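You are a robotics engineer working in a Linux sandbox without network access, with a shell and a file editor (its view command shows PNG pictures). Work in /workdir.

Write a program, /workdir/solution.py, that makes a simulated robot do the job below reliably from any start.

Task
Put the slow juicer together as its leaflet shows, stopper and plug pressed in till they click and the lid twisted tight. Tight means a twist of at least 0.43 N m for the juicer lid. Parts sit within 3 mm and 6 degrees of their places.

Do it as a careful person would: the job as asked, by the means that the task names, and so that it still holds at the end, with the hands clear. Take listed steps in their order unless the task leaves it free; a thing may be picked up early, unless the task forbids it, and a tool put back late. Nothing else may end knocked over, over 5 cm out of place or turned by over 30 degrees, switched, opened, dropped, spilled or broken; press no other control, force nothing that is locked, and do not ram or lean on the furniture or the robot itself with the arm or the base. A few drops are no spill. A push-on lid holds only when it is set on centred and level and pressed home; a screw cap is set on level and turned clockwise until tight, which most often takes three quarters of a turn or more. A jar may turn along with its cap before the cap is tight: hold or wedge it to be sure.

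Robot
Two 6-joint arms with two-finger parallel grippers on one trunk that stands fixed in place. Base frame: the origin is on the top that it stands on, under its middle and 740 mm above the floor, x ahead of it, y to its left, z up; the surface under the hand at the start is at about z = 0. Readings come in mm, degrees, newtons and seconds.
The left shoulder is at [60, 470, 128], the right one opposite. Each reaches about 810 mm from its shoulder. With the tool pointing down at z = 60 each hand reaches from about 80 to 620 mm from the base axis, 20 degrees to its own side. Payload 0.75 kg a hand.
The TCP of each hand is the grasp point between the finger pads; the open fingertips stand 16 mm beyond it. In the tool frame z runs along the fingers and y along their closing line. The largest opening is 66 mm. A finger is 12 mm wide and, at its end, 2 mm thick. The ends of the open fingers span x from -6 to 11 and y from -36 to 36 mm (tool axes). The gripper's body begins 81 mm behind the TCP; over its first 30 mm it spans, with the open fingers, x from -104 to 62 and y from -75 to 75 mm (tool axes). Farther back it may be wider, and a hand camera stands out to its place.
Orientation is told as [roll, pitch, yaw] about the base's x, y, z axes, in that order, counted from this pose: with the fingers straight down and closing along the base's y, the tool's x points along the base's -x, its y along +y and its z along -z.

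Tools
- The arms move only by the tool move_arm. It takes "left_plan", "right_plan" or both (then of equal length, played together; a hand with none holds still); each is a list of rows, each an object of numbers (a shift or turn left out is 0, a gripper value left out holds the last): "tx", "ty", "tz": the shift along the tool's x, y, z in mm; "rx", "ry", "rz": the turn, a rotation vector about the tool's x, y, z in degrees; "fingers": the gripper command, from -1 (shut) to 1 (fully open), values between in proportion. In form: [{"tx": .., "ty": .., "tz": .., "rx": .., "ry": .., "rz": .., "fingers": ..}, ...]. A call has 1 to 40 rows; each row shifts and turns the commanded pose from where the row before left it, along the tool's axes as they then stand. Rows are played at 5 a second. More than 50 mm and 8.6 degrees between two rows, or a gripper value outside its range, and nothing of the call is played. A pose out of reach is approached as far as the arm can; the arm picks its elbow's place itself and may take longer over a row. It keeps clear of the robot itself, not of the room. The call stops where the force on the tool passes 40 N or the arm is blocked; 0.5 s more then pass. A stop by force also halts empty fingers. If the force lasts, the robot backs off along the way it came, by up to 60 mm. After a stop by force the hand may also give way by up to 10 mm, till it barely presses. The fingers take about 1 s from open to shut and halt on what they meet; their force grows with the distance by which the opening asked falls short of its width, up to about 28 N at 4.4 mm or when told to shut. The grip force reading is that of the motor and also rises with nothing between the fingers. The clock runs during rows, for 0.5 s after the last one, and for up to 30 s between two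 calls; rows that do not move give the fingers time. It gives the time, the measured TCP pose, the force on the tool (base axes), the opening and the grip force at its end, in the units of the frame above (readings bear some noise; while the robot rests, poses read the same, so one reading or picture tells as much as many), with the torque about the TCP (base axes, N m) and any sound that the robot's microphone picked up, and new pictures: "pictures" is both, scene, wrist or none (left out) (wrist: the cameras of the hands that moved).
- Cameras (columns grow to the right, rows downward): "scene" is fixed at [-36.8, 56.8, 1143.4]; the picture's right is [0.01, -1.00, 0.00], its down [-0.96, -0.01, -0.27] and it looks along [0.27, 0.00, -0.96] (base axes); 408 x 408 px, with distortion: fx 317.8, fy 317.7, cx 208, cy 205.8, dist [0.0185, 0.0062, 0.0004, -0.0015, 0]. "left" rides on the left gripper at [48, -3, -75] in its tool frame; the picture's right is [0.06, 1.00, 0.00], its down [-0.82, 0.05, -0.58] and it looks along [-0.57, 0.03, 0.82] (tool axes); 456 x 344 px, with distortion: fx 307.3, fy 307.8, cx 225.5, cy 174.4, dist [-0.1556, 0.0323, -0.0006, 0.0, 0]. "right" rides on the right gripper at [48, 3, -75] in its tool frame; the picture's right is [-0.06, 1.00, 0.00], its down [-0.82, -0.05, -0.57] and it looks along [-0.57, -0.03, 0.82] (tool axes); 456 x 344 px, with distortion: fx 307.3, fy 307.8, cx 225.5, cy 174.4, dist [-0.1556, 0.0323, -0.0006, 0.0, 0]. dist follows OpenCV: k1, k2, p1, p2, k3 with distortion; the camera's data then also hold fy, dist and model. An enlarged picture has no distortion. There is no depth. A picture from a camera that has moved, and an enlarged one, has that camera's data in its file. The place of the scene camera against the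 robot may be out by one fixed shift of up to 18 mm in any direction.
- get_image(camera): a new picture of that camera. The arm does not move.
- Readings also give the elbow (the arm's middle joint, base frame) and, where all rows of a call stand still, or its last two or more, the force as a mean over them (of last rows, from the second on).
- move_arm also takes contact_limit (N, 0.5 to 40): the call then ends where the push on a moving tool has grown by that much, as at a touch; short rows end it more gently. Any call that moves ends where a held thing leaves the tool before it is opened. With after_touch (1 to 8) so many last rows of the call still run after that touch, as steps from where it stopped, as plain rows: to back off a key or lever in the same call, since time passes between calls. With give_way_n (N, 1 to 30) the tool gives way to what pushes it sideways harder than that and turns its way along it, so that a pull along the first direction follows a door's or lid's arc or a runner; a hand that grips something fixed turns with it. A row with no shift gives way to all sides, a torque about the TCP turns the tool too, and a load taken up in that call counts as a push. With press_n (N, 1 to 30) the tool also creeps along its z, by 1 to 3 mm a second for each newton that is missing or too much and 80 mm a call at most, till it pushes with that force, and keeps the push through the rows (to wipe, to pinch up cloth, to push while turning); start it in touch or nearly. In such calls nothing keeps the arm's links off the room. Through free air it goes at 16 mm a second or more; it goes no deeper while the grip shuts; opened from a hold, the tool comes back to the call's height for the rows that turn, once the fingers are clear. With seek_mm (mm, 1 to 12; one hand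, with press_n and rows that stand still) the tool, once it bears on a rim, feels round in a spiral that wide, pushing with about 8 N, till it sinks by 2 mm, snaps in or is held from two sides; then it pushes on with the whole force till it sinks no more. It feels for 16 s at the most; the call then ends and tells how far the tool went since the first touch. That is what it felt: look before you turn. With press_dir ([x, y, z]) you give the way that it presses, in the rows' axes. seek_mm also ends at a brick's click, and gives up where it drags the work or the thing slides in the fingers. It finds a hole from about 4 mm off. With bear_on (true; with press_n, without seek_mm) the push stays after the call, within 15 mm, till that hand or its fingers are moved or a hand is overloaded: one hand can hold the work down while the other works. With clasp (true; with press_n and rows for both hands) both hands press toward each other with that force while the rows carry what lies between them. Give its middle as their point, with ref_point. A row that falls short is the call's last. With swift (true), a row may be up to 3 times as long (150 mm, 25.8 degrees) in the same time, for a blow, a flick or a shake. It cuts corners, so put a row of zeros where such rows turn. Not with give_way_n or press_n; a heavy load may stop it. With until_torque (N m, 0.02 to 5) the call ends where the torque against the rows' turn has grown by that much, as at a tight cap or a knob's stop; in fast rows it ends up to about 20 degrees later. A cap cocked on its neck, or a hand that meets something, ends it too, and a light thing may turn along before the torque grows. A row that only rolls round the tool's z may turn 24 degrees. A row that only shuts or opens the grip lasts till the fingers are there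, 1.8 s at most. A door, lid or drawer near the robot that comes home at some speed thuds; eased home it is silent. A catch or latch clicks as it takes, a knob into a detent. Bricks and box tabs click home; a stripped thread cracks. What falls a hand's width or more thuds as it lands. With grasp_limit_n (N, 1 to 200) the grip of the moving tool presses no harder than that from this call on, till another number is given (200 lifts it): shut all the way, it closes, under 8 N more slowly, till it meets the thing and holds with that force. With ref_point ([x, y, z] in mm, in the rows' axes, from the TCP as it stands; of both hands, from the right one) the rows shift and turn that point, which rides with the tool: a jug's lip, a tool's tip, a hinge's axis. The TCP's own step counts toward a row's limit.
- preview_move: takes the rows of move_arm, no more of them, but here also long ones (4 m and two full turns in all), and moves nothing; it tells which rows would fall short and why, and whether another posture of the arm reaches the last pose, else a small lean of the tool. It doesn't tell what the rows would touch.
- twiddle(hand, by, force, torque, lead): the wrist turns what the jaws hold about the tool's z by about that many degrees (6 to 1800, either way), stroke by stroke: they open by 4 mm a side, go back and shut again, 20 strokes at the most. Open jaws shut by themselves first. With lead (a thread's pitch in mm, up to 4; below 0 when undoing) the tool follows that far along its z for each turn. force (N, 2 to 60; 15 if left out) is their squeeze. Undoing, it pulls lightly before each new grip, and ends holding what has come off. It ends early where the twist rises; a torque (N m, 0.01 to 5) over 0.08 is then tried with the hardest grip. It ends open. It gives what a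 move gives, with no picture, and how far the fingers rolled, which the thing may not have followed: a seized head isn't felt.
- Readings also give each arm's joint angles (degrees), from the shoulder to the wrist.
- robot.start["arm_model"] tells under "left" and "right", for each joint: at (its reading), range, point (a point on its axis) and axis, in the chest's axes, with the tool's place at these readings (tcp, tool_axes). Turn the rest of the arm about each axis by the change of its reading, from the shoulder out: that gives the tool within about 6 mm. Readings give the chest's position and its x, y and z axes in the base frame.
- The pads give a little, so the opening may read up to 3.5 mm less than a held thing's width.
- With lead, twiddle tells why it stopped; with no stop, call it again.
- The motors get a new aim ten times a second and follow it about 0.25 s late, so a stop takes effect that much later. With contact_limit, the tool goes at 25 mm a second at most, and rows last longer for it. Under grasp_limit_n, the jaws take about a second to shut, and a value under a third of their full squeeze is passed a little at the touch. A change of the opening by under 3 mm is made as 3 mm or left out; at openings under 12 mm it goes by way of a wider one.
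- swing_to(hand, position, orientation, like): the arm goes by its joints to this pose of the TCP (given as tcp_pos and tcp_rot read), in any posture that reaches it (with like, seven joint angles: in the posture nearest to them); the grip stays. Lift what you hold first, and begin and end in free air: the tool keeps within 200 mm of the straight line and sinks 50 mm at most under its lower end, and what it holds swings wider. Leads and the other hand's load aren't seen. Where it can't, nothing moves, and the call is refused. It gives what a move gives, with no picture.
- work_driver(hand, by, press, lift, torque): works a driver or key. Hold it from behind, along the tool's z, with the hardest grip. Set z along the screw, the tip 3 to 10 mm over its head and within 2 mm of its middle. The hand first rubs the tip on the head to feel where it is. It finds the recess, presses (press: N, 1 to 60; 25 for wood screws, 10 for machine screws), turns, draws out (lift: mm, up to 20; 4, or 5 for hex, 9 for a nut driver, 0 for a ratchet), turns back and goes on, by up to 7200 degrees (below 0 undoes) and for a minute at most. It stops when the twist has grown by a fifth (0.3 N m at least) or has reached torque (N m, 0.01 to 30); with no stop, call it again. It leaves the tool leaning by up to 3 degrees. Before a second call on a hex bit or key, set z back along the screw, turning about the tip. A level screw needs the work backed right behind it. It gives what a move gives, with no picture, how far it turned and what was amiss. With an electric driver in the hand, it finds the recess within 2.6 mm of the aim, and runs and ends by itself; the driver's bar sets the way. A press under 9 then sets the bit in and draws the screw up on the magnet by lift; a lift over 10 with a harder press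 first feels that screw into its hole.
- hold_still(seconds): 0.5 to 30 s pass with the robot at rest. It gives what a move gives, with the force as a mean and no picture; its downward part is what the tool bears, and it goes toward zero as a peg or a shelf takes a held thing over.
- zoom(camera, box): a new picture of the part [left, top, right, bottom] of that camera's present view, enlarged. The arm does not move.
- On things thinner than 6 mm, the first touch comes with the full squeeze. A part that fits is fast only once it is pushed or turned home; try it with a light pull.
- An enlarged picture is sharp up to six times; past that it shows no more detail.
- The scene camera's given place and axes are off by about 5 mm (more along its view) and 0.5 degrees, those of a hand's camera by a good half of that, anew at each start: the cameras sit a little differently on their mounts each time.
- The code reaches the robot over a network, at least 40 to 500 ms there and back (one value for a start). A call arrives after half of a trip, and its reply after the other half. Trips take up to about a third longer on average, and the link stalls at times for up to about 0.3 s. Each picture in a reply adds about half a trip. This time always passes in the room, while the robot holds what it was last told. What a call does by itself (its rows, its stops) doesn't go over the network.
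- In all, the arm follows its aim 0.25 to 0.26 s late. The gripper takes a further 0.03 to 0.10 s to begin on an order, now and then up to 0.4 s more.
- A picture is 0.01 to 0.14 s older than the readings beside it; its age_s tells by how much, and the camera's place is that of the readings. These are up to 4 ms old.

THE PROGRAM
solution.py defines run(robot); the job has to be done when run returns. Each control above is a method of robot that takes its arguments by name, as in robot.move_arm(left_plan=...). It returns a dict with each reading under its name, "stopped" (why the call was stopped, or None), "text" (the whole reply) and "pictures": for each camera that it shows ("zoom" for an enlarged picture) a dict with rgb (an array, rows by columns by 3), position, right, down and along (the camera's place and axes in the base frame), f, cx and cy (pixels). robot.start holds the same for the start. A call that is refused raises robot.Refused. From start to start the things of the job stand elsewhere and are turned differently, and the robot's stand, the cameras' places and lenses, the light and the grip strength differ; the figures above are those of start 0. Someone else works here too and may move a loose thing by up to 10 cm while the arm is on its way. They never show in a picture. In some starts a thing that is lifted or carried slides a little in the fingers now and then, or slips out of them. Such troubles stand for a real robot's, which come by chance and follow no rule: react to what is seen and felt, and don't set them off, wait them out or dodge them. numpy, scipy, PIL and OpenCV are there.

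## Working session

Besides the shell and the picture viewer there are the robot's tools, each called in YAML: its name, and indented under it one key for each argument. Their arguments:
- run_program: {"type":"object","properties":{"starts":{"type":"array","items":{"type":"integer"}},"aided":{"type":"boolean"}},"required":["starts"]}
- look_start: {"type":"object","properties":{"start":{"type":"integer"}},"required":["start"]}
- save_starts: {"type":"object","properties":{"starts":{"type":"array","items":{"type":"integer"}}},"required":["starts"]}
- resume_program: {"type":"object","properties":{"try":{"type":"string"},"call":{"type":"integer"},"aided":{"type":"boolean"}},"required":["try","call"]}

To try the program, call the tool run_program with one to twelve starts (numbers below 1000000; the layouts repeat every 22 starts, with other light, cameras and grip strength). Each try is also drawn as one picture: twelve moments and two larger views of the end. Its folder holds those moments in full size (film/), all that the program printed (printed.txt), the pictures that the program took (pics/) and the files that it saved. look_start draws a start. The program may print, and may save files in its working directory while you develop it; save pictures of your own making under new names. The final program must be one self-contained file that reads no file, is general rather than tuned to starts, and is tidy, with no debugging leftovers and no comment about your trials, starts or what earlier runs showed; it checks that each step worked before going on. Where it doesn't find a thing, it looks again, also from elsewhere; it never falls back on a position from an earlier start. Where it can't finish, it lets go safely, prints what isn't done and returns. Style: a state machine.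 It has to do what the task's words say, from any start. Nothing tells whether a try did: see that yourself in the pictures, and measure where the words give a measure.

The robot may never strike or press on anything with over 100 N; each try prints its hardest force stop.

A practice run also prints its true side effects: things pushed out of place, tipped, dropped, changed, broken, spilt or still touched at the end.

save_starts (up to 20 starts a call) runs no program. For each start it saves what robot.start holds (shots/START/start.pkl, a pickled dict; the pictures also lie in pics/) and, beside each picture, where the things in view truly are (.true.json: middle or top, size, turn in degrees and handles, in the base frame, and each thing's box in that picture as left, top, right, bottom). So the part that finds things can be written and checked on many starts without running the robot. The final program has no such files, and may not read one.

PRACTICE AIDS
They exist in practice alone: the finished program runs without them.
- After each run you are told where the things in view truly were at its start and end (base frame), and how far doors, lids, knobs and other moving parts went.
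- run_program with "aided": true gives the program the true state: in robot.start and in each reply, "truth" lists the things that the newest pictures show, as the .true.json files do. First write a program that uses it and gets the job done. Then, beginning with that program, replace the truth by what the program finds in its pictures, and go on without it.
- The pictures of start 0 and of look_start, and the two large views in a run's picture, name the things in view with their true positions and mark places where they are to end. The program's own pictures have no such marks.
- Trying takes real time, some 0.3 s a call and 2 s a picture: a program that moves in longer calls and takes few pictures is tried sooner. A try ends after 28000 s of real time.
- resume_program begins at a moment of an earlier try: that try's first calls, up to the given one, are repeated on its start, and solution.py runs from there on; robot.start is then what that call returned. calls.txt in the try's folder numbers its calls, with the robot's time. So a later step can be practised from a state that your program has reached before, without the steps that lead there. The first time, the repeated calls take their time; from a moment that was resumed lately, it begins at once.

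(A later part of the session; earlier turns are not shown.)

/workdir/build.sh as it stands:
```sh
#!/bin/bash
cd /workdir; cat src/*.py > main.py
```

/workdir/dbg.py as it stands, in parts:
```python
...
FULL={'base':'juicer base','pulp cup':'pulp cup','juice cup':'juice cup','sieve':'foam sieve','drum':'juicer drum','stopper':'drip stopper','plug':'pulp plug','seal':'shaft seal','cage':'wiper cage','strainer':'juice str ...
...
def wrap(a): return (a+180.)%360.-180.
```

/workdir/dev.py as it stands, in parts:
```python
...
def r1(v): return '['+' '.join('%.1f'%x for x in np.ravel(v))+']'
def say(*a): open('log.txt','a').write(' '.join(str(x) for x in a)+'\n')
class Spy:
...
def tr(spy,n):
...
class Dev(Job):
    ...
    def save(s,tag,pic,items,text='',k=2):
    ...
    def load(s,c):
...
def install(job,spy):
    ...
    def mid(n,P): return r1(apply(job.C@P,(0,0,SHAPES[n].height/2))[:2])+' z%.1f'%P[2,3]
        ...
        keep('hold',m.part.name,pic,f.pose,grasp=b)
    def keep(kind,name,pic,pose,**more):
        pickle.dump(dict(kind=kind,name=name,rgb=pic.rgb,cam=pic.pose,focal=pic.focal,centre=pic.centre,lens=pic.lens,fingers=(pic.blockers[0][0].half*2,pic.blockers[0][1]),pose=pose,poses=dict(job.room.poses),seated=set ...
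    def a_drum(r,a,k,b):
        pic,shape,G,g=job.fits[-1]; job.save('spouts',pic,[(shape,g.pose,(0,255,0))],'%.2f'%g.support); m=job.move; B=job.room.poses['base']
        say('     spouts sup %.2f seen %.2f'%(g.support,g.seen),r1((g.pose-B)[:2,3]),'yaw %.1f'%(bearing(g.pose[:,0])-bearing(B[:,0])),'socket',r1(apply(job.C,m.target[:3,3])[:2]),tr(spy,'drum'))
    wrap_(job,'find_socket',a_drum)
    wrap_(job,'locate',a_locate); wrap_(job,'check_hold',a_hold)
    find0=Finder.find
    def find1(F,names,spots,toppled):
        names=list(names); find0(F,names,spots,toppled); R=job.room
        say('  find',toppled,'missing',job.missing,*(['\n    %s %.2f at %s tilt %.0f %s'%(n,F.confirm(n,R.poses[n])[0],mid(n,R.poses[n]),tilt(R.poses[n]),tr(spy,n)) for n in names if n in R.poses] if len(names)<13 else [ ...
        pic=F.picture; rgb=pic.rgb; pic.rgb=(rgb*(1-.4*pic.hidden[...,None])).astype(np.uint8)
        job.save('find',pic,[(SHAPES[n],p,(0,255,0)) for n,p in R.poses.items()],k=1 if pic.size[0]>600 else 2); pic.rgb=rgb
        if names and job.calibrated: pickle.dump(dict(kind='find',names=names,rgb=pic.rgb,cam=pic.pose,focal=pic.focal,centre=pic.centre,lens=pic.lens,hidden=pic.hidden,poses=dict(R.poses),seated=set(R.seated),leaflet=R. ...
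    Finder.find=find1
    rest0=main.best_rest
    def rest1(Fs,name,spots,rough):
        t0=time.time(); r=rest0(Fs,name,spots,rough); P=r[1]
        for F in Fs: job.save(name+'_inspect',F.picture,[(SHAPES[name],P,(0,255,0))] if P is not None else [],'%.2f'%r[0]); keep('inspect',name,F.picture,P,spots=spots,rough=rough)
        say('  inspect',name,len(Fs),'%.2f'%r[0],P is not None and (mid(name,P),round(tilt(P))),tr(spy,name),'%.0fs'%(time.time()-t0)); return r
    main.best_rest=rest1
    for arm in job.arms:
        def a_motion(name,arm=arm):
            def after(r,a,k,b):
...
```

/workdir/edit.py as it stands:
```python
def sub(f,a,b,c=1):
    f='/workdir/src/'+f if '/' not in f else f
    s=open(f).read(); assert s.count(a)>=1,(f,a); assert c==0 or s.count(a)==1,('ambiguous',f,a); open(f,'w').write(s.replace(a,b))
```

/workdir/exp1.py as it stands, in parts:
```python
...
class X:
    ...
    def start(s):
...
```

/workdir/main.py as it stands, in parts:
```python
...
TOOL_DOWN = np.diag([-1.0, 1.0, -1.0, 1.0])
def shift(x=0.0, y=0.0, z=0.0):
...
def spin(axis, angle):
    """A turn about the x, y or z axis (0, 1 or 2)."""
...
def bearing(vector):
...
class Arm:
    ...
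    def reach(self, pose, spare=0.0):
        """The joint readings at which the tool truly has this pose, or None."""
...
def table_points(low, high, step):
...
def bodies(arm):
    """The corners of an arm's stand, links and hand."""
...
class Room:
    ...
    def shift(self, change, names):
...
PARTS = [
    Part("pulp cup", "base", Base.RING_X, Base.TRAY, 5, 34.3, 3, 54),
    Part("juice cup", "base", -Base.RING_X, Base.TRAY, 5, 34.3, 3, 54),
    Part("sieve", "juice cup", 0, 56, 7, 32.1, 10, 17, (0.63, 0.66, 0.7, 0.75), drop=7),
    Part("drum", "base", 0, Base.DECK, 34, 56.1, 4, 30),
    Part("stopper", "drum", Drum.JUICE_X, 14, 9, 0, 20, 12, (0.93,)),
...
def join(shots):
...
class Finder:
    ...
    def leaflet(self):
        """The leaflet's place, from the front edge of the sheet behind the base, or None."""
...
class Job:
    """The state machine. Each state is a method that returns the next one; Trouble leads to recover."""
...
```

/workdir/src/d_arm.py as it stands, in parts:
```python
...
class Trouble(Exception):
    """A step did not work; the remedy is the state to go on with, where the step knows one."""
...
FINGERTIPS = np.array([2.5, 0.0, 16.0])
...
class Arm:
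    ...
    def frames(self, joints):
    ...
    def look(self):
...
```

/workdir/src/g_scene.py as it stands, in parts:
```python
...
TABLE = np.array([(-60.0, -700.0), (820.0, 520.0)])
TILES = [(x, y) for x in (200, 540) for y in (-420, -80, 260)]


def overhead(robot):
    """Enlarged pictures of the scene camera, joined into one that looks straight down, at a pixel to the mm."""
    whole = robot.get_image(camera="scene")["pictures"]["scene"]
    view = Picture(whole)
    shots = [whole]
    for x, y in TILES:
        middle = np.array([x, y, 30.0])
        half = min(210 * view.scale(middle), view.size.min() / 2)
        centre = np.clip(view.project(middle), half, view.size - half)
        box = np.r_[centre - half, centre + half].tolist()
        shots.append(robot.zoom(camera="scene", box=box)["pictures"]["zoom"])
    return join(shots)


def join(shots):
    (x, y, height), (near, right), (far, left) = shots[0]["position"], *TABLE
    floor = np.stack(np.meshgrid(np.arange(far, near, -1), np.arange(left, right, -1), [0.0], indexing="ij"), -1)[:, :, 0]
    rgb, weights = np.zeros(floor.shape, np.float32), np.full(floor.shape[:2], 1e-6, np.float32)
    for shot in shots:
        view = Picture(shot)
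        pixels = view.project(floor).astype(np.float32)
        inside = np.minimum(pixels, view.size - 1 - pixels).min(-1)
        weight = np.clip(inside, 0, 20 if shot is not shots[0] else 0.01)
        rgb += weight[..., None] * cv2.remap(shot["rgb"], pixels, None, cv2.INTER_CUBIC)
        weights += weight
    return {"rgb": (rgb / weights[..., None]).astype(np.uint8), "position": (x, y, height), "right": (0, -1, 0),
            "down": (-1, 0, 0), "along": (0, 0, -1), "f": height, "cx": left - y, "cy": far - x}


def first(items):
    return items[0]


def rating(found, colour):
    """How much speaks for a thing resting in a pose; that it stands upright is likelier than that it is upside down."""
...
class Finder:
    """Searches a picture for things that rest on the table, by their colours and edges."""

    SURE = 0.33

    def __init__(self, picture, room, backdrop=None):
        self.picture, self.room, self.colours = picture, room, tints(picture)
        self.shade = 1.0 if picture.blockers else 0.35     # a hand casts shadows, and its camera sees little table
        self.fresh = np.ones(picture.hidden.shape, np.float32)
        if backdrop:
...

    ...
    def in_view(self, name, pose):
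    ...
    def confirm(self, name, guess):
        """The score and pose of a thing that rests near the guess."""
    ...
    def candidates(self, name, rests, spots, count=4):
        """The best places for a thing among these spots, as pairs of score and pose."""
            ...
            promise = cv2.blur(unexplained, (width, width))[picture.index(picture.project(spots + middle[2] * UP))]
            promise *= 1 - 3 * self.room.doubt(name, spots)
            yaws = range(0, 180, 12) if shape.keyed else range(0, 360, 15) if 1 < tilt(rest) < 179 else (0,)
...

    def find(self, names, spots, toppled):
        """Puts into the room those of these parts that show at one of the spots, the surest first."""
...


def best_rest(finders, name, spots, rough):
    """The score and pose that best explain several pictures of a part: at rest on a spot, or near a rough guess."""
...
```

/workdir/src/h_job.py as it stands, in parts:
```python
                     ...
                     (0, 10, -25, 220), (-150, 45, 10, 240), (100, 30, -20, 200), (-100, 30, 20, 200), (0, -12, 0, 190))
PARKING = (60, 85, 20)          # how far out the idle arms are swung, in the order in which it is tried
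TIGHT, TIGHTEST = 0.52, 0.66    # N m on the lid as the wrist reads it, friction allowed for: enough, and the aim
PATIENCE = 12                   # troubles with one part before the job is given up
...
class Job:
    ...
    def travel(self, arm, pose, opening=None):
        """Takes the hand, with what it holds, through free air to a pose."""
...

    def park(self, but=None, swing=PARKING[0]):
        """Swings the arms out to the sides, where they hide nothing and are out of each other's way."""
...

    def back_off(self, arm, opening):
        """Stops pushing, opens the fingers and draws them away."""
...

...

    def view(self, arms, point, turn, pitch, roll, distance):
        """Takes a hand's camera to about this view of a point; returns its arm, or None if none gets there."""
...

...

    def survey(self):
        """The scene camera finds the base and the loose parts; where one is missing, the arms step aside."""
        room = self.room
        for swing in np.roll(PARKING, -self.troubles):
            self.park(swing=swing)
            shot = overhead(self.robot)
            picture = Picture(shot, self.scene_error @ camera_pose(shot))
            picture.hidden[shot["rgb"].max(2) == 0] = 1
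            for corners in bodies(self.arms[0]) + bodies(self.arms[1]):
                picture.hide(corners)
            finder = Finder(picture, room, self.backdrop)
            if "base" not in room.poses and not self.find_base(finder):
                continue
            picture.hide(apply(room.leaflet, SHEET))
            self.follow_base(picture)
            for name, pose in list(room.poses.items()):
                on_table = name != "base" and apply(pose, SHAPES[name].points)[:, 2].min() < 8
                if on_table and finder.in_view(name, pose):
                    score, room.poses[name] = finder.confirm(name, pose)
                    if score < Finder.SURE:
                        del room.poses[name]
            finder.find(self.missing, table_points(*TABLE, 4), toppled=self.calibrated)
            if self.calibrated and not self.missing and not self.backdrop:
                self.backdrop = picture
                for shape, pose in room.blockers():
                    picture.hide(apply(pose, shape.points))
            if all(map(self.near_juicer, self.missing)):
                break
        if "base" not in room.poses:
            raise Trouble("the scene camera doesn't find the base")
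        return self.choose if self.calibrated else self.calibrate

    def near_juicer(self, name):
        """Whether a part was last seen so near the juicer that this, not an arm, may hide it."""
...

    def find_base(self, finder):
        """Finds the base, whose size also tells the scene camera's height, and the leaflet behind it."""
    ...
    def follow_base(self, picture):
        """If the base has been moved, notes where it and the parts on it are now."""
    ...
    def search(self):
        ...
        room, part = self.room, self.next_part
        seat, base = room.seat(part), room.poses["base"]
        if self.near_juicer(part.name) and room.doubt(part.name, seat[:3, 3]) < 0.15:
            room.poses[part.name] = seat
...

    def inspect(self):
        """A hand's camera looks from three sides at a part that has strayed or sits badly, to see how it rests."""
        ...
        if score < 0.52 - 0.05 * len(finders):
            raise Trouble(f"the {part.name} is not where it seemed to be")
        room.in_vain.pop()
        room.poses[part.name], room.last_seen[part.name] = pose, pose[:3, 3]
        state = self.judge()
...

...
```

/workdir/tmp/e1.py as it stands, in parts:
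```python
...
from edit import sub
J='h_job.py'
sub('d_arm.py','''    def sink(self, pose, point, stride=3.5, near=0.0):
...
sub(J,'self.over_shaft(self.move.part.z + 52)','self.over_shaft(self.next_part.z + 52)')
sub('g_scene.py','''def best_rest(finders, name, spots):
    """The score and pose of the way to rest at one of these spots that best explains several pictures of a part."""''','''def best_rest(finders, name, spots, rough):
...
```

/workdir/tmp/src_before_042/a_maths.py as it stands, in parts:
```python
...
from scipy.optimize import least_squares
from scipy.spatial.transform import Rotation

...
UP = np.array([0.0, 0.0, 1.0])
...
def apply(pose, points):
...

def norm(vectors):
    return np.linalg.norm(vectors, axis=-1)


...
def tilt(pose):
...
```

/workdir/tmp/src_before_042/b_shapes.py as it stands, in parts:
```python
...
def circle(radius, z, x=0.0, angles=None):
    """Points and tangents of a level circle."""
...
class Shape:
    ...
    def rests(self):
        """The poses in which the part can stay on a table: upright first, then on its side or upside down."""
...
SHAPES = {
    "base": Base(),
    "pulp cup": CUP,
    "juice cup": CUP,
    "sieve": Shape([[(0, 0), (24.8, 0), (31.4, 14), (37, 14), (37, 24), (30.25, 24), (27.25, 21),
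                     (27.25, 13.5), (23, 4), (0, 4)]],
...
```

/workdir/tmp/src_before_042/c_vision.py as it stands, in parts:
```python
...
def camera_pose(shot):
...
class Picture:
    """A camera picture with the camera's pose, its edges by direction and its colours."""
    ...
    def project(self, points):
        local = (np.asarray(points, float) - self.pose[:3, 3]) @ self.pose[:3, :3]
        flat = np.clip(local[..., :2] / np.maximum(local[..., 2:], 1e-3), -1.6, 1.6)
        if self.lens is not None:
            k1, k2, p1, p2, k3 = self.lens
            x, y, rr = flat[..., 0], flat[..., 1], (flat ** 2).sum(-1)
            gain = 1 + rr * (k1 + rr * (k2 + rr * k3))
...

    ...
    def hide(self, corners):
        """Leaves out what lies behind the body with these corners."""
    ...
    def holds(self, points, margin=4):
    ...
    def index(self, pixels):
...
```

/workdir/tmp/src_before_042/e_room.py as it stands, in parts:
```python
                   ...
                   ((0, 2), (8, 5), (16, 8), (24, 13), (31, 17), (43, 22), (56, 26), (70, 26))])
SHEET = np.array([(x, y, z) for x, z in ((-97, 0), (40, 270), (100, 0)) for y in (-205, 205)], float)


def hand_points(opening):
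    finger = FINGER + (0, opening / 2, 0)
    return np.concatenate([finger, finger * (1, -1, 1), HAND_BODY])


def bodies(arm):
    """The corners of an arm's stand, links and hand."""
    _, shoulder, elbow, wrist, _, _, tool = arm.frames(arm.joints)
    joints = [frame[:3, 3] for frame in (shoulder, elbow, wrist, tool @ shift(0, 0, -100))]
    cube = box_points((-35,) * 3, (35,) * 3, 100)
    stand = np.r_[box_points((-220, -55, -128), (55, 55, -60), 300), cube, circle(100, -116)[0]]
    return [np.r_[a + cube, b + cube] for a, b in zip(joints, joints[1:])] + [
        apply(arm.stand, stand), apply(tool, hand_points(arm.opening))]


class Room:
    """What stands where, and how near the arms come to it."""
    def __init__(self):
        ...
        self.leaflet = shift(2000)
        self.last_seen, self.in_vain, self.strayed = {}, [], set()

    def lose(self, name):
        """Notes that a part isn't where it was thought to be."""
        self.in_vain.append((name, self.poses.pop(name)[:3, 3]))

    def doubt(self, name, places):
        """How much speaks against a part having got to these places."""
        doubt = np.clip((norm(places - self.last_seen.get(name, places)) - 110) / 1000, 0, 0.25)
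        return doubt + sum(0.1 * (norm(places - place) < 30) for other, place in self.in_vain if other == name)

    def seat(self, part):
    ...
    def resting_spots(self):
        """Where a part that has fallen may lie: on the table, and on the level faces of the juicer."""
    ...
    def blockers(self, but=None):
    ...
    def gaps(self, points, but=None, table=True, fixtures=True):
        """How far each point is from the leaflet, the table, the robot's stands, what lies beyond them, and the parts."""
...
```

save_starts:
  starts: [120,121,132,133,134,135,136,137,138,139,140,141,142,143,154,155,156,157,158,159]

```text
shots/120: start.pkl, pics/000_scene.true.json, pics/000_right.true.json, pics/000_left.true.json
shots/121: start.pkl, pics/000_scene.true.json, pics/000_right.true.json, pics/000_left.true.json
shots/132: start.pkl, pics/000_scene.true.json, pics/000_right.true.json, pics/000_left.true.json
shots/133: start.pkl, pics/000_scene.true.json, pics/000_right.true.json, pics/000_left.true.json
shots/134: start.pkl, pics/000_scene.true.json, pics/000_right.true.json, pics/000_left.true.json
shots/135: start.pkl, pics/000_scene.true.json, pics/000_right.true.json, pics/000_left.true.json
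shots/136: start.pkl, pics/000_scene.true.json, pics/000_right.true.json, pics/000_left.true.json
shots/137: start.pkl, pics/000_scene.true.json, pics/000_right.true.json, pics/000_left.true.json
shots/138: start.pkl, pics/000_scene.true.json, pics/000_right.true.json, pics/000_left.true.json
shots/139: start.pkl, pics/000_scene.true.json, pics/000_right.true.json, pics/000_left.true.json
shots/140: start.pkl, pics/000_scene.true.json, pics/000_right.true.json, pics/000_left.true.json
shots/141: start.pkl, pics/000_scene.true.json, pics/000_right.true.json, pics/000_left.true.json
shots/142: start.pkl, pics/000_scene.true.json, pics/000_right.true.json, pics/000_left.true.json
shots/143: start.pkl, pics/000_scene.true.json, pics/000_right.true.json, pics/000_left.true.json
shots/154: start.pkl, pics/000_scene.true.json, pics/000_right.true.json, pics/000_left.true.json
shots/155: start.pkl, pics/000_scene.true.json, pics/000_right.true.json, pics/000_left.true.json
shots/156: start.pkl, pics/000_scene.true.json, pics/000_right.true.json, pics/000_left.true.json
shots/157: start.pkl, pics/000_scene.true.json, pics/000_right.true.json, pics/000_left.true.json
shots/158: start.pkl, pics/000_scene.true.json, pics/000_right.true.json, pics/000_left.true.json
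shots/159: start.pkl, pics/000_scene.true.json, pics/000_right.true.json, pics/000_left.true.json
```

```bash
cd /workdir && python - <<'E'
import pickle,glob,numpy as np,os
rows=[]
for d in sorted(glob.glob('shots/*'),key=lambda d:int(d[6:])):
    s=pickle.load(open(d+'/start.pkl','rb')); p=s['pictures']['scene']; P=np.array(p['position']); a=np.array(p['along']); h=P-a*P[2]/a[2]
    rows.append((P[2],'%s:(%.0f %.0f %.0f)f%.0f'%(d[6:],*P,p['f']),h[:2],p['rgb'].shape))
print(' '.join(r[1] for r in sorted(rows,key=lambda r:r[0]))); H=np.array([r[2] for r in rows]); print(H.min(0),H.max(0),set(r[3] for r in rows))
E
```

```text
97:(108 -893 716)f415 118:(-266 532 804)f453 47:(-341 997 897)f513 112:(-78 622 917)f428 71:(-54 584 927)f400 1:(-142 538 929)f460 69:(-29 629 931)f525 95:(-85 558 978)f432 121:(-72 483 986)f440 114:(-214 953 1000)f499 4:(-87 803 1060)f551 88:(-36 220 1111)f497 156:(3 -82 1118)f429 68:(17 -102 1123)f424 74:(9 210 1123)f341 133:(-182 866 1123)f522 90:(18 -65 1123)f432 154:(33 241 1124)f519 52:(-56 -157 1130)f428 8:(70 236 1130)f452 158:(-64 -223 1134)f406 77:(69 -329 1139)f362 96:(-8 102 1141)f330 117:(-79 -92 1143)f443 0:(-37 57 1143)f318 6:(-7 316 1143)f509 132:(-51 -15 1144)f304 67:(-61 -168 1146)f383 134:(99 -88 1147)f416 136:(32 218 1149)f354 72:(-20 287 1150)f499 10:(-137 -250 1152)f403 91:(-34 204 1152)f358 120:(-55 286 1153)f483 51:(23 -253 1153)f353 98:(-202 24 1155)f367 66:(-14 -48 1155)f334 115:(-34 -14 1155)f295 55:(58 -253 1157)f363 2:(-4 -182 1164)f429 110:(38 -108 1166)f372 76:(-37 255 1166)f482 53:(98 142 1169)f331 7:(30 -163 1170)f393 89:(28 128 1171)f354 143:(58 -169 1172)f384 135:(35 -238 1173)f404 99:(68 -160 1176)f384 139:(47 -60 1180)f429 54:(-93 91 1185)f344 157:(53 136 1187)f432 142:(-15 49 1207)f354 70:(-96 -436 1414)f519 159:(-256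 217 1429)f551 93:(-142 358 1430)f540 141:(-129 -316 1432)f529 140:(-162 249 1436)f551 73:(-171 218 1454)f551 137:(-174 220 1456)f551 5:(-213 -127 1464)f495 119:(-181 -10 1464)f429 113:(-233 160 1468)f551 92:(-154 188 1473)f551 155:(-112 241 1479)f551 11:(-135 -177 1482)f455 9:(-67 -245 1491)f426 111:(-90 183 1497)f486 3:(-88 244 1499)f551 75:(-72 12 1502)f419 94:(-107 226 1515)f518 138:(-93 166 1529)f517 116:(-93 45 1540)f452
[ 191.30477223 -316.60351288] [481.6311912   76.63040456] {(408, 408, 3)}
```

```bash
cd /workdir && python mont.py tmp/m1.png 5 0.95 $(for s in 97 118 47 112 71 69 95 121 114 133; do echo shots/$s/pics/000_scene.png; done); python - <<'E'
import json,glob
from dbg import FULL
for d in sorted(glob.glob('/workdir/shots/*'),key=lambda d:int(d[15:])):
    T=json.load(open(d+'/pics/000_scene.true.json'))['things']; N={t['name']:t for t in T}
    miss=[k for k,v in FULL.items() if v not in N]; edge=[k for k,v in FULL.items() if v in N and (min(N[v]['box'])<3 or max(N[v]['box'])>404)]
    if miss or edge: print(d[15:],miss,edge,end='; ')
E
```

```text
118 [] ['drum']; 
```

View /workdir/tmp/m1.png

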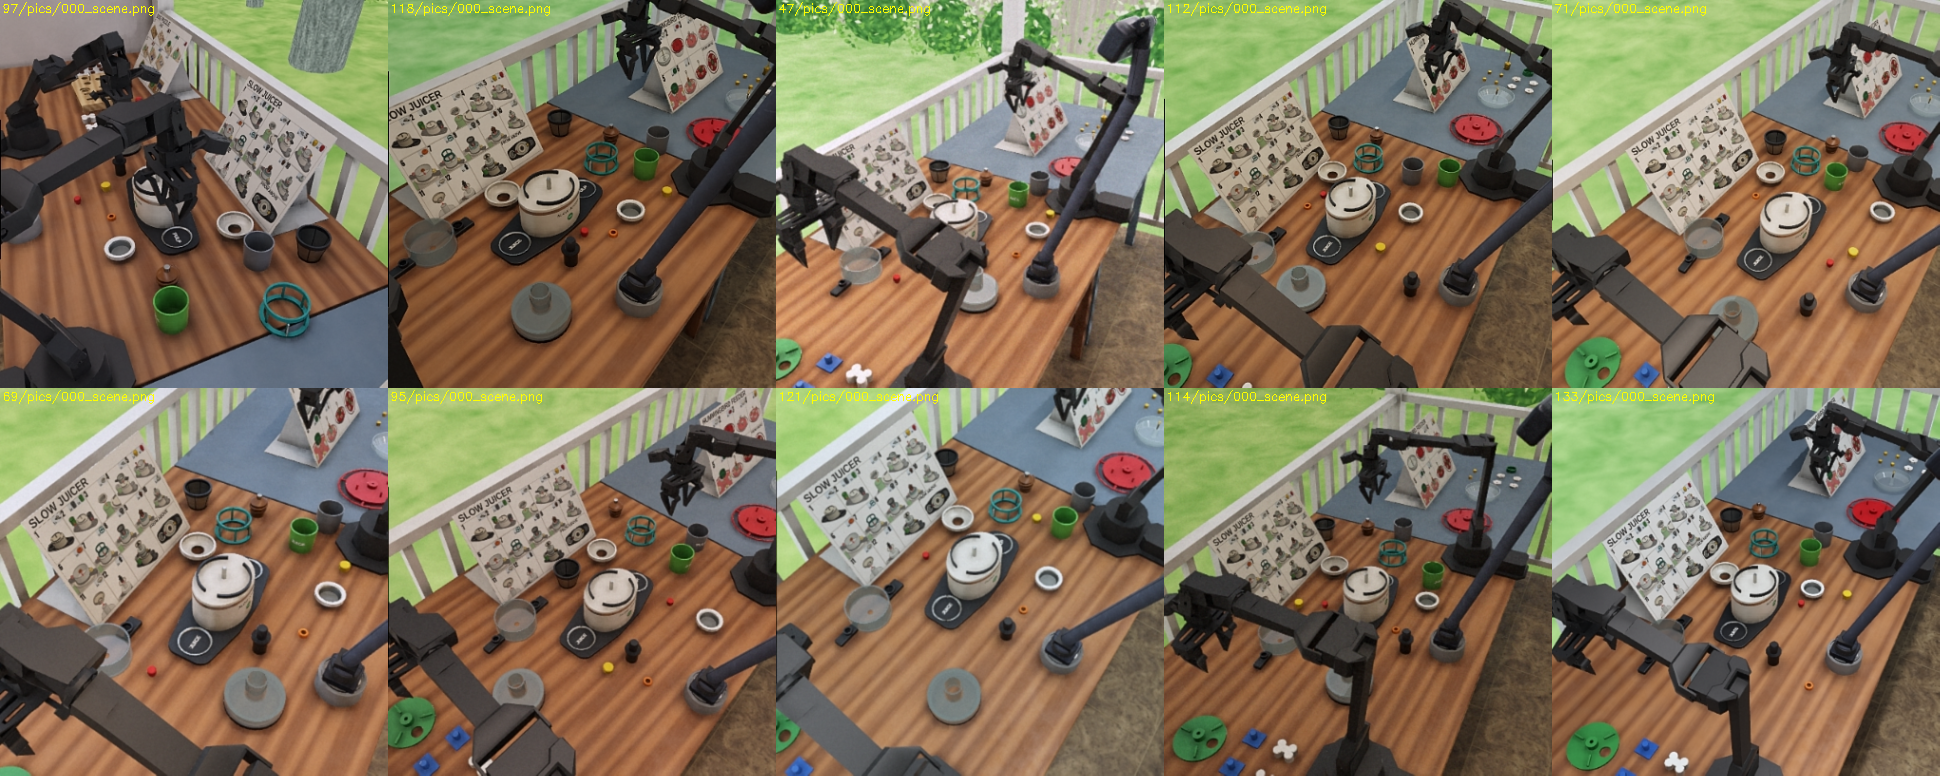

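```bash
cd /workdir && python - <<'E'
import json,glob,collections,numpy as np
from dbg import FULL
E=collections.defaultdict(list)
for f in glob.glob('shots/*/pics/*.true.json'):
    for t in json.load(open(f))['things']:
        if t['name'] not in FULL.values(): E[t['name']].append(t['centre'][:2]+t['size']+[t['foot_top_z'][1]])
for n,v in E.items():
    v=np.array(v)
    if v[:,5].max()>35: print(n,v.min(0)[:2],v.max(0))
E
cat > tmp/t24.py <<'E'
import sys,glob,pickle,json; sys.path.insert(0,'/workdir')
from dbg import *
from scipy.spatial import Delaunay
def shaded(eye,corners,spots):
    return Delaunay((eye+(corners-eye)*(eye[2]/np.maximum(eye[2]-corners[:,2:],50)))[:,:2]).find_simplex(spots[:,:2])>=0
spots=table_points((0,-600),(700,400),20)
for swings in((60,0,30,90),(60,0,30,90,120)):
  out=''
  for s in [97,118,47,112,71,1,69,95,121,114,4,133,0,77,6,70]:
    st=pickle.load(open(f'/workdir/shots/{s}/start.pkl','rb'))
    class R: start=st
    job=Job(R); eye=np.array(st['pictures']['scene']['position']); T={t['name']:t for t in json.load(open(f'/workdir/shots/{s}/pics/000_scene.true.json'))['things']}
    opts=[]
    for arm in job.arms:
        o=[]
        for sw in swings:
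            for r in(400,560,280):
                q=arm.reach(arm.shoulder@spin(2,sw*arm.outward)@shift(r,0,200)@TOOL_DOWN)
                if q is None: continue
                arm.joints=q; o.append(((sw,r),np.any([shaded(eye,c,spots) for c in bodies(arm)],0)))
        opts.append(o)
    w=np.ones(len(spots)); never=np.ones(len(spots),bool); out+='\n%d'%s
    for k in range(3):
        ch=[min(o,key=lambda c:w[c[1]].sum()+.01*w.sum()*(c[0]!=(60,400))) for o in opts]; h=ch[0][1]|ch[1][1]; w[~h]*=.1; never&=h
        out+=' | %s %s hid %.0f never %.0f'%(ch[0][0],ch[1][0],100*h.mean(),100*never.mean())
  print(out)
E
python tmp/t24.py
```

```text
juicer leaflet [634. -70.] [688. -57. 420. 193. 265. 265.]

97 | (90, 400) (60, 400) hid 10 never 10 | (90, 400) (60, 400) hid 10 never 10 | (30, 400) (60, 400) hid 47 never 7
118 | (60, 400) (60, 400) hid 6 never 6 | (60, 400) (60, 400) hid 6 never 6 | (60, 400) (60, 400) hid 6 never 6
47 | (60, 400) (90, 400) hid 21 never 21 | (60, 400) (0, 280) hid 29 never 10 | (60, 400) (60, 400) hid 24 never 10
112 | (60, 400) (60, 400) hid 5 never 5 | (60, 400) (60, 400) hid 5 never 5 | (60, 400) (60, 400) hid 5 never 5
71 | (60, 400) (60, 400) hid 5 never 5 | (60, 400) (60, 400) hid 5 never 5 | (60, 400) (60, 400) hid 5 never 5
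1 | (60, 400) (60, 400) hid 6 never 6 | (60, 400) (60, 400) hid 6 never 6 | (60, 400) (60, 400) hid 6 never 6
69 | (60, 400) (60, 400) hid 5 never 5 | (60, 400) (60, 400) hid 5 never 5 | (60, 400) (60, 400) hid 5 never 5
95 | (60, 400) (60, 400) hid 5 never 5 | (60, 400) (60, 400) hid 5 never 5 | (60, 400) (60, 400) hid 5 never 5
121 | (60, 400) (60, 400) hid 5 never 5 | (60, 400) (60, 400) hid 5 never 5 | (60, 400) (60, 400) hid 5 never 5
114 | (60, 400) (90, 400) hid 11 never 11 | (60, 400) (0, 280) hid 31 never 8 | (60, 400) (60, 400) hid 16 never 8
4 | (60, 400) (60, 400) hid 6 never 6 | (60, 400) (90, 400) hid 6 never 6 | (60, 400) (90, 400) hid 6 never 6
133 | (60, 400) (90, 400) hid 6 never 6 | (60, 400) (90, 400) hid 6 never 6 | (60, 400) (30, 280) hid 24 never 6
0 | (60, 400) (60, 400) hid 5 never 5 | (60, 400) (60, 400) hid 5 never 5 | (60, 280) (60, 400) hid 5 never 5
77 | (60, 400) (60, 400) hid 5 never 5 | (90, 400) (60, 400) hid 5 never 5 | (0, 400) (60, 400) hid 15 never 4
6 | (60, 400) (60, 400) hid 5 never 5 | (60, 400) (60, 400) hid 5 never 5 | (60, 400) (60, 400) hid 5 never 5
70 | (90, 400) (60, 400) hid 5 never 5 | (30, 400) (60, 400) hid 9 never 5 | (0, 400) (60, 400) hid 14 never 4

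97 | (120, 400) (60, 400) hid 7 never 7 | (120, 400) (60, 400) hid 7 never 7 | (0, 400) (60, 400) hid 44 never 6
118 | (60, 400) (60, 400) hid 6 never 6 | (60, 400) (60, 400) hid 6 never 6 | (60, 400) (60, 400) hid 6 never 6
47 | (60, 400) (120, 400) hid 15 never 15 | (60, 400) (60, 400) hid 24 never 12 | (60, 400) (0, 280) hid 29 never 10
112 | (60, 400) (60, 400) hid 5 never 5 | (60, 400) (60, 400) hid 5 never 5 | (60, 400) (60, 400) hid 5 never 5
71 | (60, 400) (60, 400) hid 5 never 5 | (60, 400) (60, 400) hid 5 never 5 | (60, 400) (60, 400) hid 5 never 5
1 | (60, 400) (60, 400) hid 6 never 6 | (60, 400) (60, 400) hid 6 never 6 | (60, 400) (60, 400) hid 6 never 6
69 | (60, 400) (60, 400) hid 5 never 5 | (60, 400) (60, 400) hid 5 never 5 | (60, 400) (60, 400) hid 5 never 5
95 | (60, 400) (60, 400) hid 5 never 5 | (60, 400) (60, 400) hid 5 never 5 | (60, 400) (60, 400) hid 5 never 5
121 | (60, 400) (60, 400) hid 5 never 5 | (60, 400) (60, 400) hid 5 never 5 | (60, 400) (60, 400) hid 5 never 5
114 | (60, 400) (120, 400) hid 10 never 10 | (60, 400) (90, 400) hid 11 never 8 | (60, 400) (60, 400) hid 16 never 8
4 | (60, 400) (60, 400) hid 6 never 6 | (60, 400) (120, 400) hid 6 never 5 | (60, 400) (90, 400) hid 6 never 5
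133 | (60, 400) (90, 400) hid 6 never 6 | (60, 400) (120, 400) hid 6 never 6 | (60, 400) (60, 400) hid 8 never 6
0 | (60, 400) (60, 400) hid 5 never 5 | (120, 400) (60, 400) hid 5 never 5 | (60, 400) (60, 400) hid 5 never 5
77 | (60, 400) (60, 400) hid 5 never 5 | (120, 400) (60, 400) hid 5 never 5 | (0, 400) (60, 400) hid 15 never 4
6 | (60, 400) (60, 400) hid 5 never 5 | (60, 400) (60, 400) hid 5 never 5 | (60, 400) (60, 400) hid 5 never 5
70 | (120, 400) (60, 400) hid 5 never 5 | (60, 400) (60, 400) hid 6 never 5 | (0, 400) (60, 400) hid 14 never 4
```

```bash
cd /workdir && cat > tmp/e2.py <<'E'
import sys; sys.path.insert(0,'/workdir')
from edit import sub
J,G='h_job.py','g_scene.py'
def cut(f,a,b,new):
    p='/workdir/src/'+f; s=open(p).read(); i=s.index(a); j=s.index(b,i); open(p,'w').write(s[:i]+new+s[j:])
sub('c_vision.py','''        flat = np.clip(local[..., :2] / np.maximum(local[..., 2:], 1e-3), -1.6, 1.6)
        if self.lens is not None:
            k1, k2, p1, p2, k3 = self.lens
''','''        flat = np.clip(local[..., :2] / np.maximum(local[..., 2:], 1e-3), -12, 12)
        if self.lens is not None:
            (k1, k2, p1, p2, k3), flat = self.lens, np.clip(flat, -1.6, 1.6)
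''')
sub('a_maths.py','from scipy.spatial.transform','from scipy.spatial import Delaunay\nfrom scipy.spatial.transform')
sub('e_room.py','''def bodies(arm):
    """The corners of an arm's stand, links and hand."""
    _, shoulder, elbow, wrist, _, _, tool = arm.frames(arm.joints)
''','''def bodies(arm, joints):
    """The corners of an arm's stand, links and hand."""
    _, shoulder, elbow, wrist, _, _, tool = arm.frames(joints)
''')
sub('e_room.py','''    joints = [frame[:3, 3] for frame in (shoulder, elbow, wrist, tool @ shift(0, 0, -100))]
''','''    ends = [frame[:3, 3] for frame in (shoulder, elbow, wrist, tool @ shift(0, 0, -100))]
''')
sub('e_room.py','zip(joints, joints[1:])]','zip(ends, ends[1:])]')
sub('e_room.py','''for y in (-205, 205)], float)
''','''for y in (-205, 205)], float)
MAST = [np.r_[circle(47, 0)[0], circle(47, 45)[0], circle(32, 110)[0]], np.r_[circle(22, 90)[0], circle(22, 650, -190)[0]]]
''')
sub('e_room.py','''        return doubt + sum(0.1 * (norm(places - place) < 30) for other, place in self.in_vain if other == name)
''','''        return doubt + sum(0.2 * (norm(places - place) < 30) for place in self.in_vain[name])

    def adopt(self, sightings, least):
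        """Takes the best of these triples of score, name and pose for true, as far as they leave each other room."""
        for score, name, pose in sorted(sightings, key=first, reverse=True):
            inside = self.gaps(apply(pose, SHAPES[name].skin), table=False, fixtures=False) < -2
            if score > least and name not in self.poses and inside.mean() < 0.1:
                self.poses[name] = pose
                if name in self.last_seen or score < SURE or tilt(pose) > 10:
                    self.strayed.add(name)
                else:
                    self.last_seen[name] = pose[:3, 3]
''')
sub('e_room.py','''        self.last_seen, self.in_vain, self.strayed = {}, [], set()
''','''        self.last_seen, self.in_vain, self.strayed = {}, {name: [] for name in SHAPES}, set()
''')
sub('e_room.py','''        self.in_vain.append((name, self.poses.pop(name)[:3, 3]))
''','''        self.in_vain[name].append(self.poses.pop(name)[:3, 3])
''')
sub('e_room.py','''

def hand_points(''','''SURE, LIKELY, POSSIBLE = 0.48, 0.3, 0.15    # scores of a part's sighting


def hand_points(''')
sub(G,'''def first(items):
    return items[0]


''','')
sub('a_maths.py','''def norm(vectors):''','''def first(items):
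    return items[0]


def norm(vectors):''')
sub(G,'''    SURE = 0.33

''','')
cut(G,'    def find(self, names','def best_rest','''    def sightings(self, names, spots, toppled):
        """Triples of score, name and pose for the spots where these parts seem to rest."""
        spots = spots[self.room.gaps(spots + 6 * UP, table=False, fixtures=False) > 0]
        return [(score - self.room.doubt(name, pose[:3, 3]), name, pose) for name in names
                for score, pose in self.candidates(name, SHAPES[name].rests()[:None if toppled else 1], spots)
                if score > LIKELY - 0.03 and self.in_view(name, pose)]


''')
sub(G,'''TILES = [(x, y) for x in (200, 540) for y in (-420, -80, 260)]

''','''TILES = [(x, y) for x in (200, 540) for y in (-420, -80, 260)]
WORKSPACE = table_points((0, -600), (700, 400), 20)


def parking(arm, swing=60, reach=400):
    return arm.shoulder @ spin(2, swing * arm.outward) @ shift(reach, 0, 192) @ TOOL_DOWN


def least_hiding(arm, eye, weights):
    """The parking pose in which an arm hides the least of the weighted workspace from an eye."""
    def hidden(pose):
        shadows = [eye + (corners - eye) * eye[2] / np.maximum(eye[2] - corners[:, 2:], 50)
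                   for corners in bodies(arm, arm.reach(pose))]
        behind = np.any([Delaunay(shadow[:, :2]).find_simplex(WORKSPACE[:, :2]) >= 0 for shadow in shadows], axis=0)
        return weights[behind].sum() / weights.sum() + 0.01 * (pose != parking(arm)).any()

    return min((parking(arm, swing, reach) for swing in (0, 30, 60, 90) for reach in (280, 400)), key=hidden)

''')
sub(G,'''(near, right), (far, left) = shots[0]["position"], *TABLE
''','''(near, right), (far, left) = shots[0]["position"], *TABLE + [(-20, -70), (20, 70)]
''')
sub(G,'promise *= 1 - 3 * self.room.doubt(name, spots)','promise *= np.exp(-5 * self.room.doubt(name, spots))')
sub(J,'''PARKING = (60, 85, 20)          # how far out the idle arms are swung, in the order in which it is tried
''','')
cut(J,'    def park(self','    def back_off','''    def park(self, but=None, place=parking):
        """Swings the arms out to the sides, where they hide nothing and are out of each other's way."""
        for arm in self.arms:
            pose = place(arm)
            if arm is not but and norm(arm.miss(pose, FINGERTIPS)) > 40:
                self.travel(arm, pose)

''')
sub(J,'''    def view(self, arms''','''    def overview(self, unseen):
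        """The scene camera's picture without the robot in it; the arms step aside for what is yet unseen."""
        eye = np.array(self.robot.start["pictures"]["scene"]["position"], float)
        self.park(place=lambda arm: least_hiding(arm, eye, unseen))
        shot = overhead(self.robot)
        picture = Picture(shot, self.scene_error @ camera_pose(shot))
        picture.hidden[shot["rgb"].max(2) == 0] = 1
        for corners in MAST + [body for arm in self.arms for body in bodies(arm, arm.joints)]:
            picture.hide(corners)
        return picture

    def view(self, arms''')
cut(J,'    def survey(self)','    def near_juicer','''    def survey(self):
        """The scene camera finds the base and the loose parts; where one is missing, the arms step aside."""
        room, unseen, sightings = self.room, np.ones(len(WORKSPACE)), []
        for _ in range(3):
            picture = self.overview(unseen)
            unseen[picture.holds(WORKSPACE)] /= 20
            finder = Finder(picture, room, self.backdrop)
            if "base" not in room.poses and not self.find_base(finder):
                continue
            picture.hide(apply(room.leaflet, SHEET))
            self.follow_base(picture)
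            for name, pose in list(room.poses.items()):
                on_table = name != "base" and apply(pose, SHAPES[name].points)[:, 2].min() < 8
                if on_table and finder.in_view(name, pose):
                    score, room.poses[name] = finder.confirm(name, pose)
                    if score < LIKELY:
                        del room.poses[name]
            sightings += finder.sightings(self.missing, table_points(*TABLE, 4), toppled=self.calibrated)
            room.adopt(sightings, SURE)
            if all(map(self.near_juicer, self.missing)):
                break
        if "base" not in room.poses:
            raise Trouble("the scene camera doesn't find the base")
        if self.calibrated and not self.missing and not self.backdrop:
            self.backdrop = picture
            for shape, pose in room.blockers():
                picture.hide(apply(pose, shape.points))
        room.adopt(sightings, POSSIBLE)
        return self.choose if self.calibrated else self.calibrate

''')
cut(J,'        seat, base = room.seat(part), room.poses["base"]\n        if self.near_juicer','    def inspect(','''        seat, base, sightings = room.seat(part), room.poses["base"], []
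        if self.near_juicer(part.name) and room.doubt(part.name, seat[:3, 3]) < 0.3:
            room.poses[part.name] = seat
            return self.inspect
        spots = apply(base, [(x, y, 0) for x in (-330, -140, 140, 330) for y in (-150, 150)] + [(0, 0, 0), (330, 330, 0)])
        for spot in sorted(spots, key=lambda spot: norm(spot - room.last_seen.get(part.name, base[:3, 3]))):
            arm = self.view(self.arms, spot, 20 * (self.troubles % 3 - 1), 0, 0, 400)
            if arm:
                sightings += Finder(arm.look(), room).sightings([part.name], room.resting_spots(), toppled=True)
                room.adopt(sightings, SURE)
            if part.name in room.poses:
                return self.inspect
        room.adopt(sightings, POSSIBLE)
        if part.name not in room.poses:
            raise Trouble(f"the {part.name} is nowhere to be seen")
        return self.inspect

''')
sub(J,'''            raise Trouble(f"the {part.name} is not where it seemed to be")
        room.in_vain.pop()
''','''            raise Trouble(f"the {part.name} is not where it seemed to be", self.search if self.troubles % 2 else None)
        room.in_vain[part.name].clear()
''')
cut('../dev.py','    find0=Finder.find','    rest0=main','''    sight0,adopt0=Finder.sightings,Room.adopt
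    def sight1(F,names,spots,toppled):
        names=list(names); t0=time.time(); r=sight0(F,names,spots,toppled); R=job.room
        def dist(n,P):
            t=spy.truth.get(n); return norm(apply(job.C@P,(0,0,SHAPES[n].height/2))[:2]-t['centre'][:2]) if t else -1
        if names: say('  sight',toppled,'%.0fs'%(time.time()-t0),' '.join('%s:%.2f/%.2f'%(n,max([s for s,m,P in r if m==n and dist(n,P)<30]+[0]),max([s for s,m,P in r if m==n and dist(n,P)>=30]+[0])) for n in names))
        pic=F.picture; rgb=pic.rgb; pic.rgb=(rgb*(1-.4*pic.hidden[...,None])).astype(np.uint8)
        best=[max([x for x in r if x[1]==n],key=first) for n in names if any(x[1]==n for x in r)]
        job.save('find',pic,[(SHAPES[n],p,(0,255,0)) for n,p in R.poses.items()]+[(SHAPES[n],p,(255,255,0) if s>SURE else (0,0,255)) for s,n,p in best],k=1 if pic.size[0]>600 else 2); pic.rgb=rgb
        if names: pickle.dump(dict(kind='find',names=names,rgb=pic.rgb,cam=pic.pose,focal=pic.focal,centre=pic.centre,lens=pic.lens,hidden=pic.hidden,poses=dict(R.poses),seated=set(R.seated),leaflet=R.leaflet,truth=dict(spy.truth),C=job.C),open('f%03d.pkl'%job.k,'wb'))
        return r
    def adopt1(R,S,least):
        before=set(R.poses); adopt0(R,S,least); new=set(R.poses)-before
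        if least<SURE and (new or job.missing) or new and job.calibrated: say('  adopt',least,'missing',job.missing,*['\\n    %s at %s tilt %.0f %s'%(n,mid(n,R.poses[n]),tilt(R.poses[n]),tr(spy,n)) for n in new])
    Finder.sightings,Room.adopt=sight1,adopt1
''')
E
python tmp/e2.py && ./build.sh && python lint.py | tail -3; grep -n "first" src/a_maths.py src/b_shapes.py src/d_arm.py | head -20
```

```text
unused globals set()
unused attrs {'remedy'}
long []
src/a_maths.py:40:    """The pose of a shift (first three values) and a rotation vector (last three)."""
src/a_maths.py:61:def first(items):
src/a_maths.py:93:def between(first, last, share):
src/a_maths.py:94:    pose = first @ screw(np.r_[0, 0, 0, unscrew(inverse(first) @ last)[3:] * share])
src/a_maths.py:95:    pose[:3, 3] = first[:3, 3] + share * (last[:3, 3] - first[:3, 3])
src/b_shapes.py:11:def line(first, last):
src/b_shapes.py:13:    first, last = np.array(first, float), np.array(last, float)
src/b_shapes.py:14:    count = max(3, int(norm(last - first) / 3))
src/b_shapes.py:15:    points = first + np.linspace(0.1, 0.9, count)[:, None] * (last - first)
src/b_shapes.py:16:    return points, np.tile(unit(last - first), (count, 1))
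src/b_shapes.py:50:        """The poses in which the part can stay on a table: upright first, then on its side or upside down."""
src/b_shapes.py:55:        for first, last in zip(hull, np.roll(hull, -1, 0)):
src/b_shapes.py:56:            along = unit(last - first)
src/b_shapes.py:58:            if (not self.keyed and outward[0] >= 0 and outward[1] > -0.99 and norm(last - first) > 6
src/b_shapes.py:59:                    and (middle - first) @ along > -2 and (last - middle) @ along > -2):
src/b_shapes.py:60:                poses.append(shift(0, 0, outward @ first) @ spin(1, 90 + bearing(outward)))
src/d_arm.py:126:        for first in range(0, len(rows), 40):
src/d_arm.py:127:            self.note(self.robot.move_arm(**{f"{self.side}_plan": rows[first:first + 40]}, **options))
src/d_arm.py:128:            astray = first + 40 >= len(rows) and self.exact and norm((self.reading - self.command)[:3, 3]) > 45
src/d_arm.py:138:            self.aim, first, last = joints, self.command, self.order(joints)
```

```bash
cd /workdir && sed -i 's/key=first/key=by_score/g; s/^def first(items):/def by_score(entry):/; s/    return items\[0\]/    return entry[0]/' src/*.py dev.py && python - <<'E'
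import sys; sys.path.insert(0,'/workdir')
from edit import sub
sub('h_job.py',"if score < LIKELY:","if score < (SURE if name in room.strayed else LIKELY):")
E
./build.sh && python lint.py | tail -3
cat > exp17.py <<'E'
# survey and calibration only
from dev import *
def run(robot,**opt):
    import dev; dev.T0=time.time()
    spy=Spy(robot); job=spy.job=Dev(spy); job.C=np.eye(4); job.until=None; install(job,spy)
    def choose():
        R=job.room; say('RESULT strayed',R.strayed,'missing',job.missing,'leaflet',r1(R.leaflet[:2,3]),' '.join('%s %.1f'%(n,norm(apply(job.C@P,(0,0,SHAPES[n].height/2))[:2]-spy.truth[n]['centre'][:2])) for n,P in R.poses.items() if n in spy.truth),'drum yaw %.1f'%wrap(bearing((job.C@R.poses.get('drum',np.eye(4)))[:,0])-spy.truth['drum']['yaw']),'t %.0f'%spy.t)
        R.seated|={p.name for p in PARTS}
    job.choose=choose; job.run()
E
cat > solution.py <<'E'
import sys; sys.path.insert(0,'/workdir')
from exp17 import run
E
```

```text
unused globals set()
unused attrs {'remedy'}
long []
```

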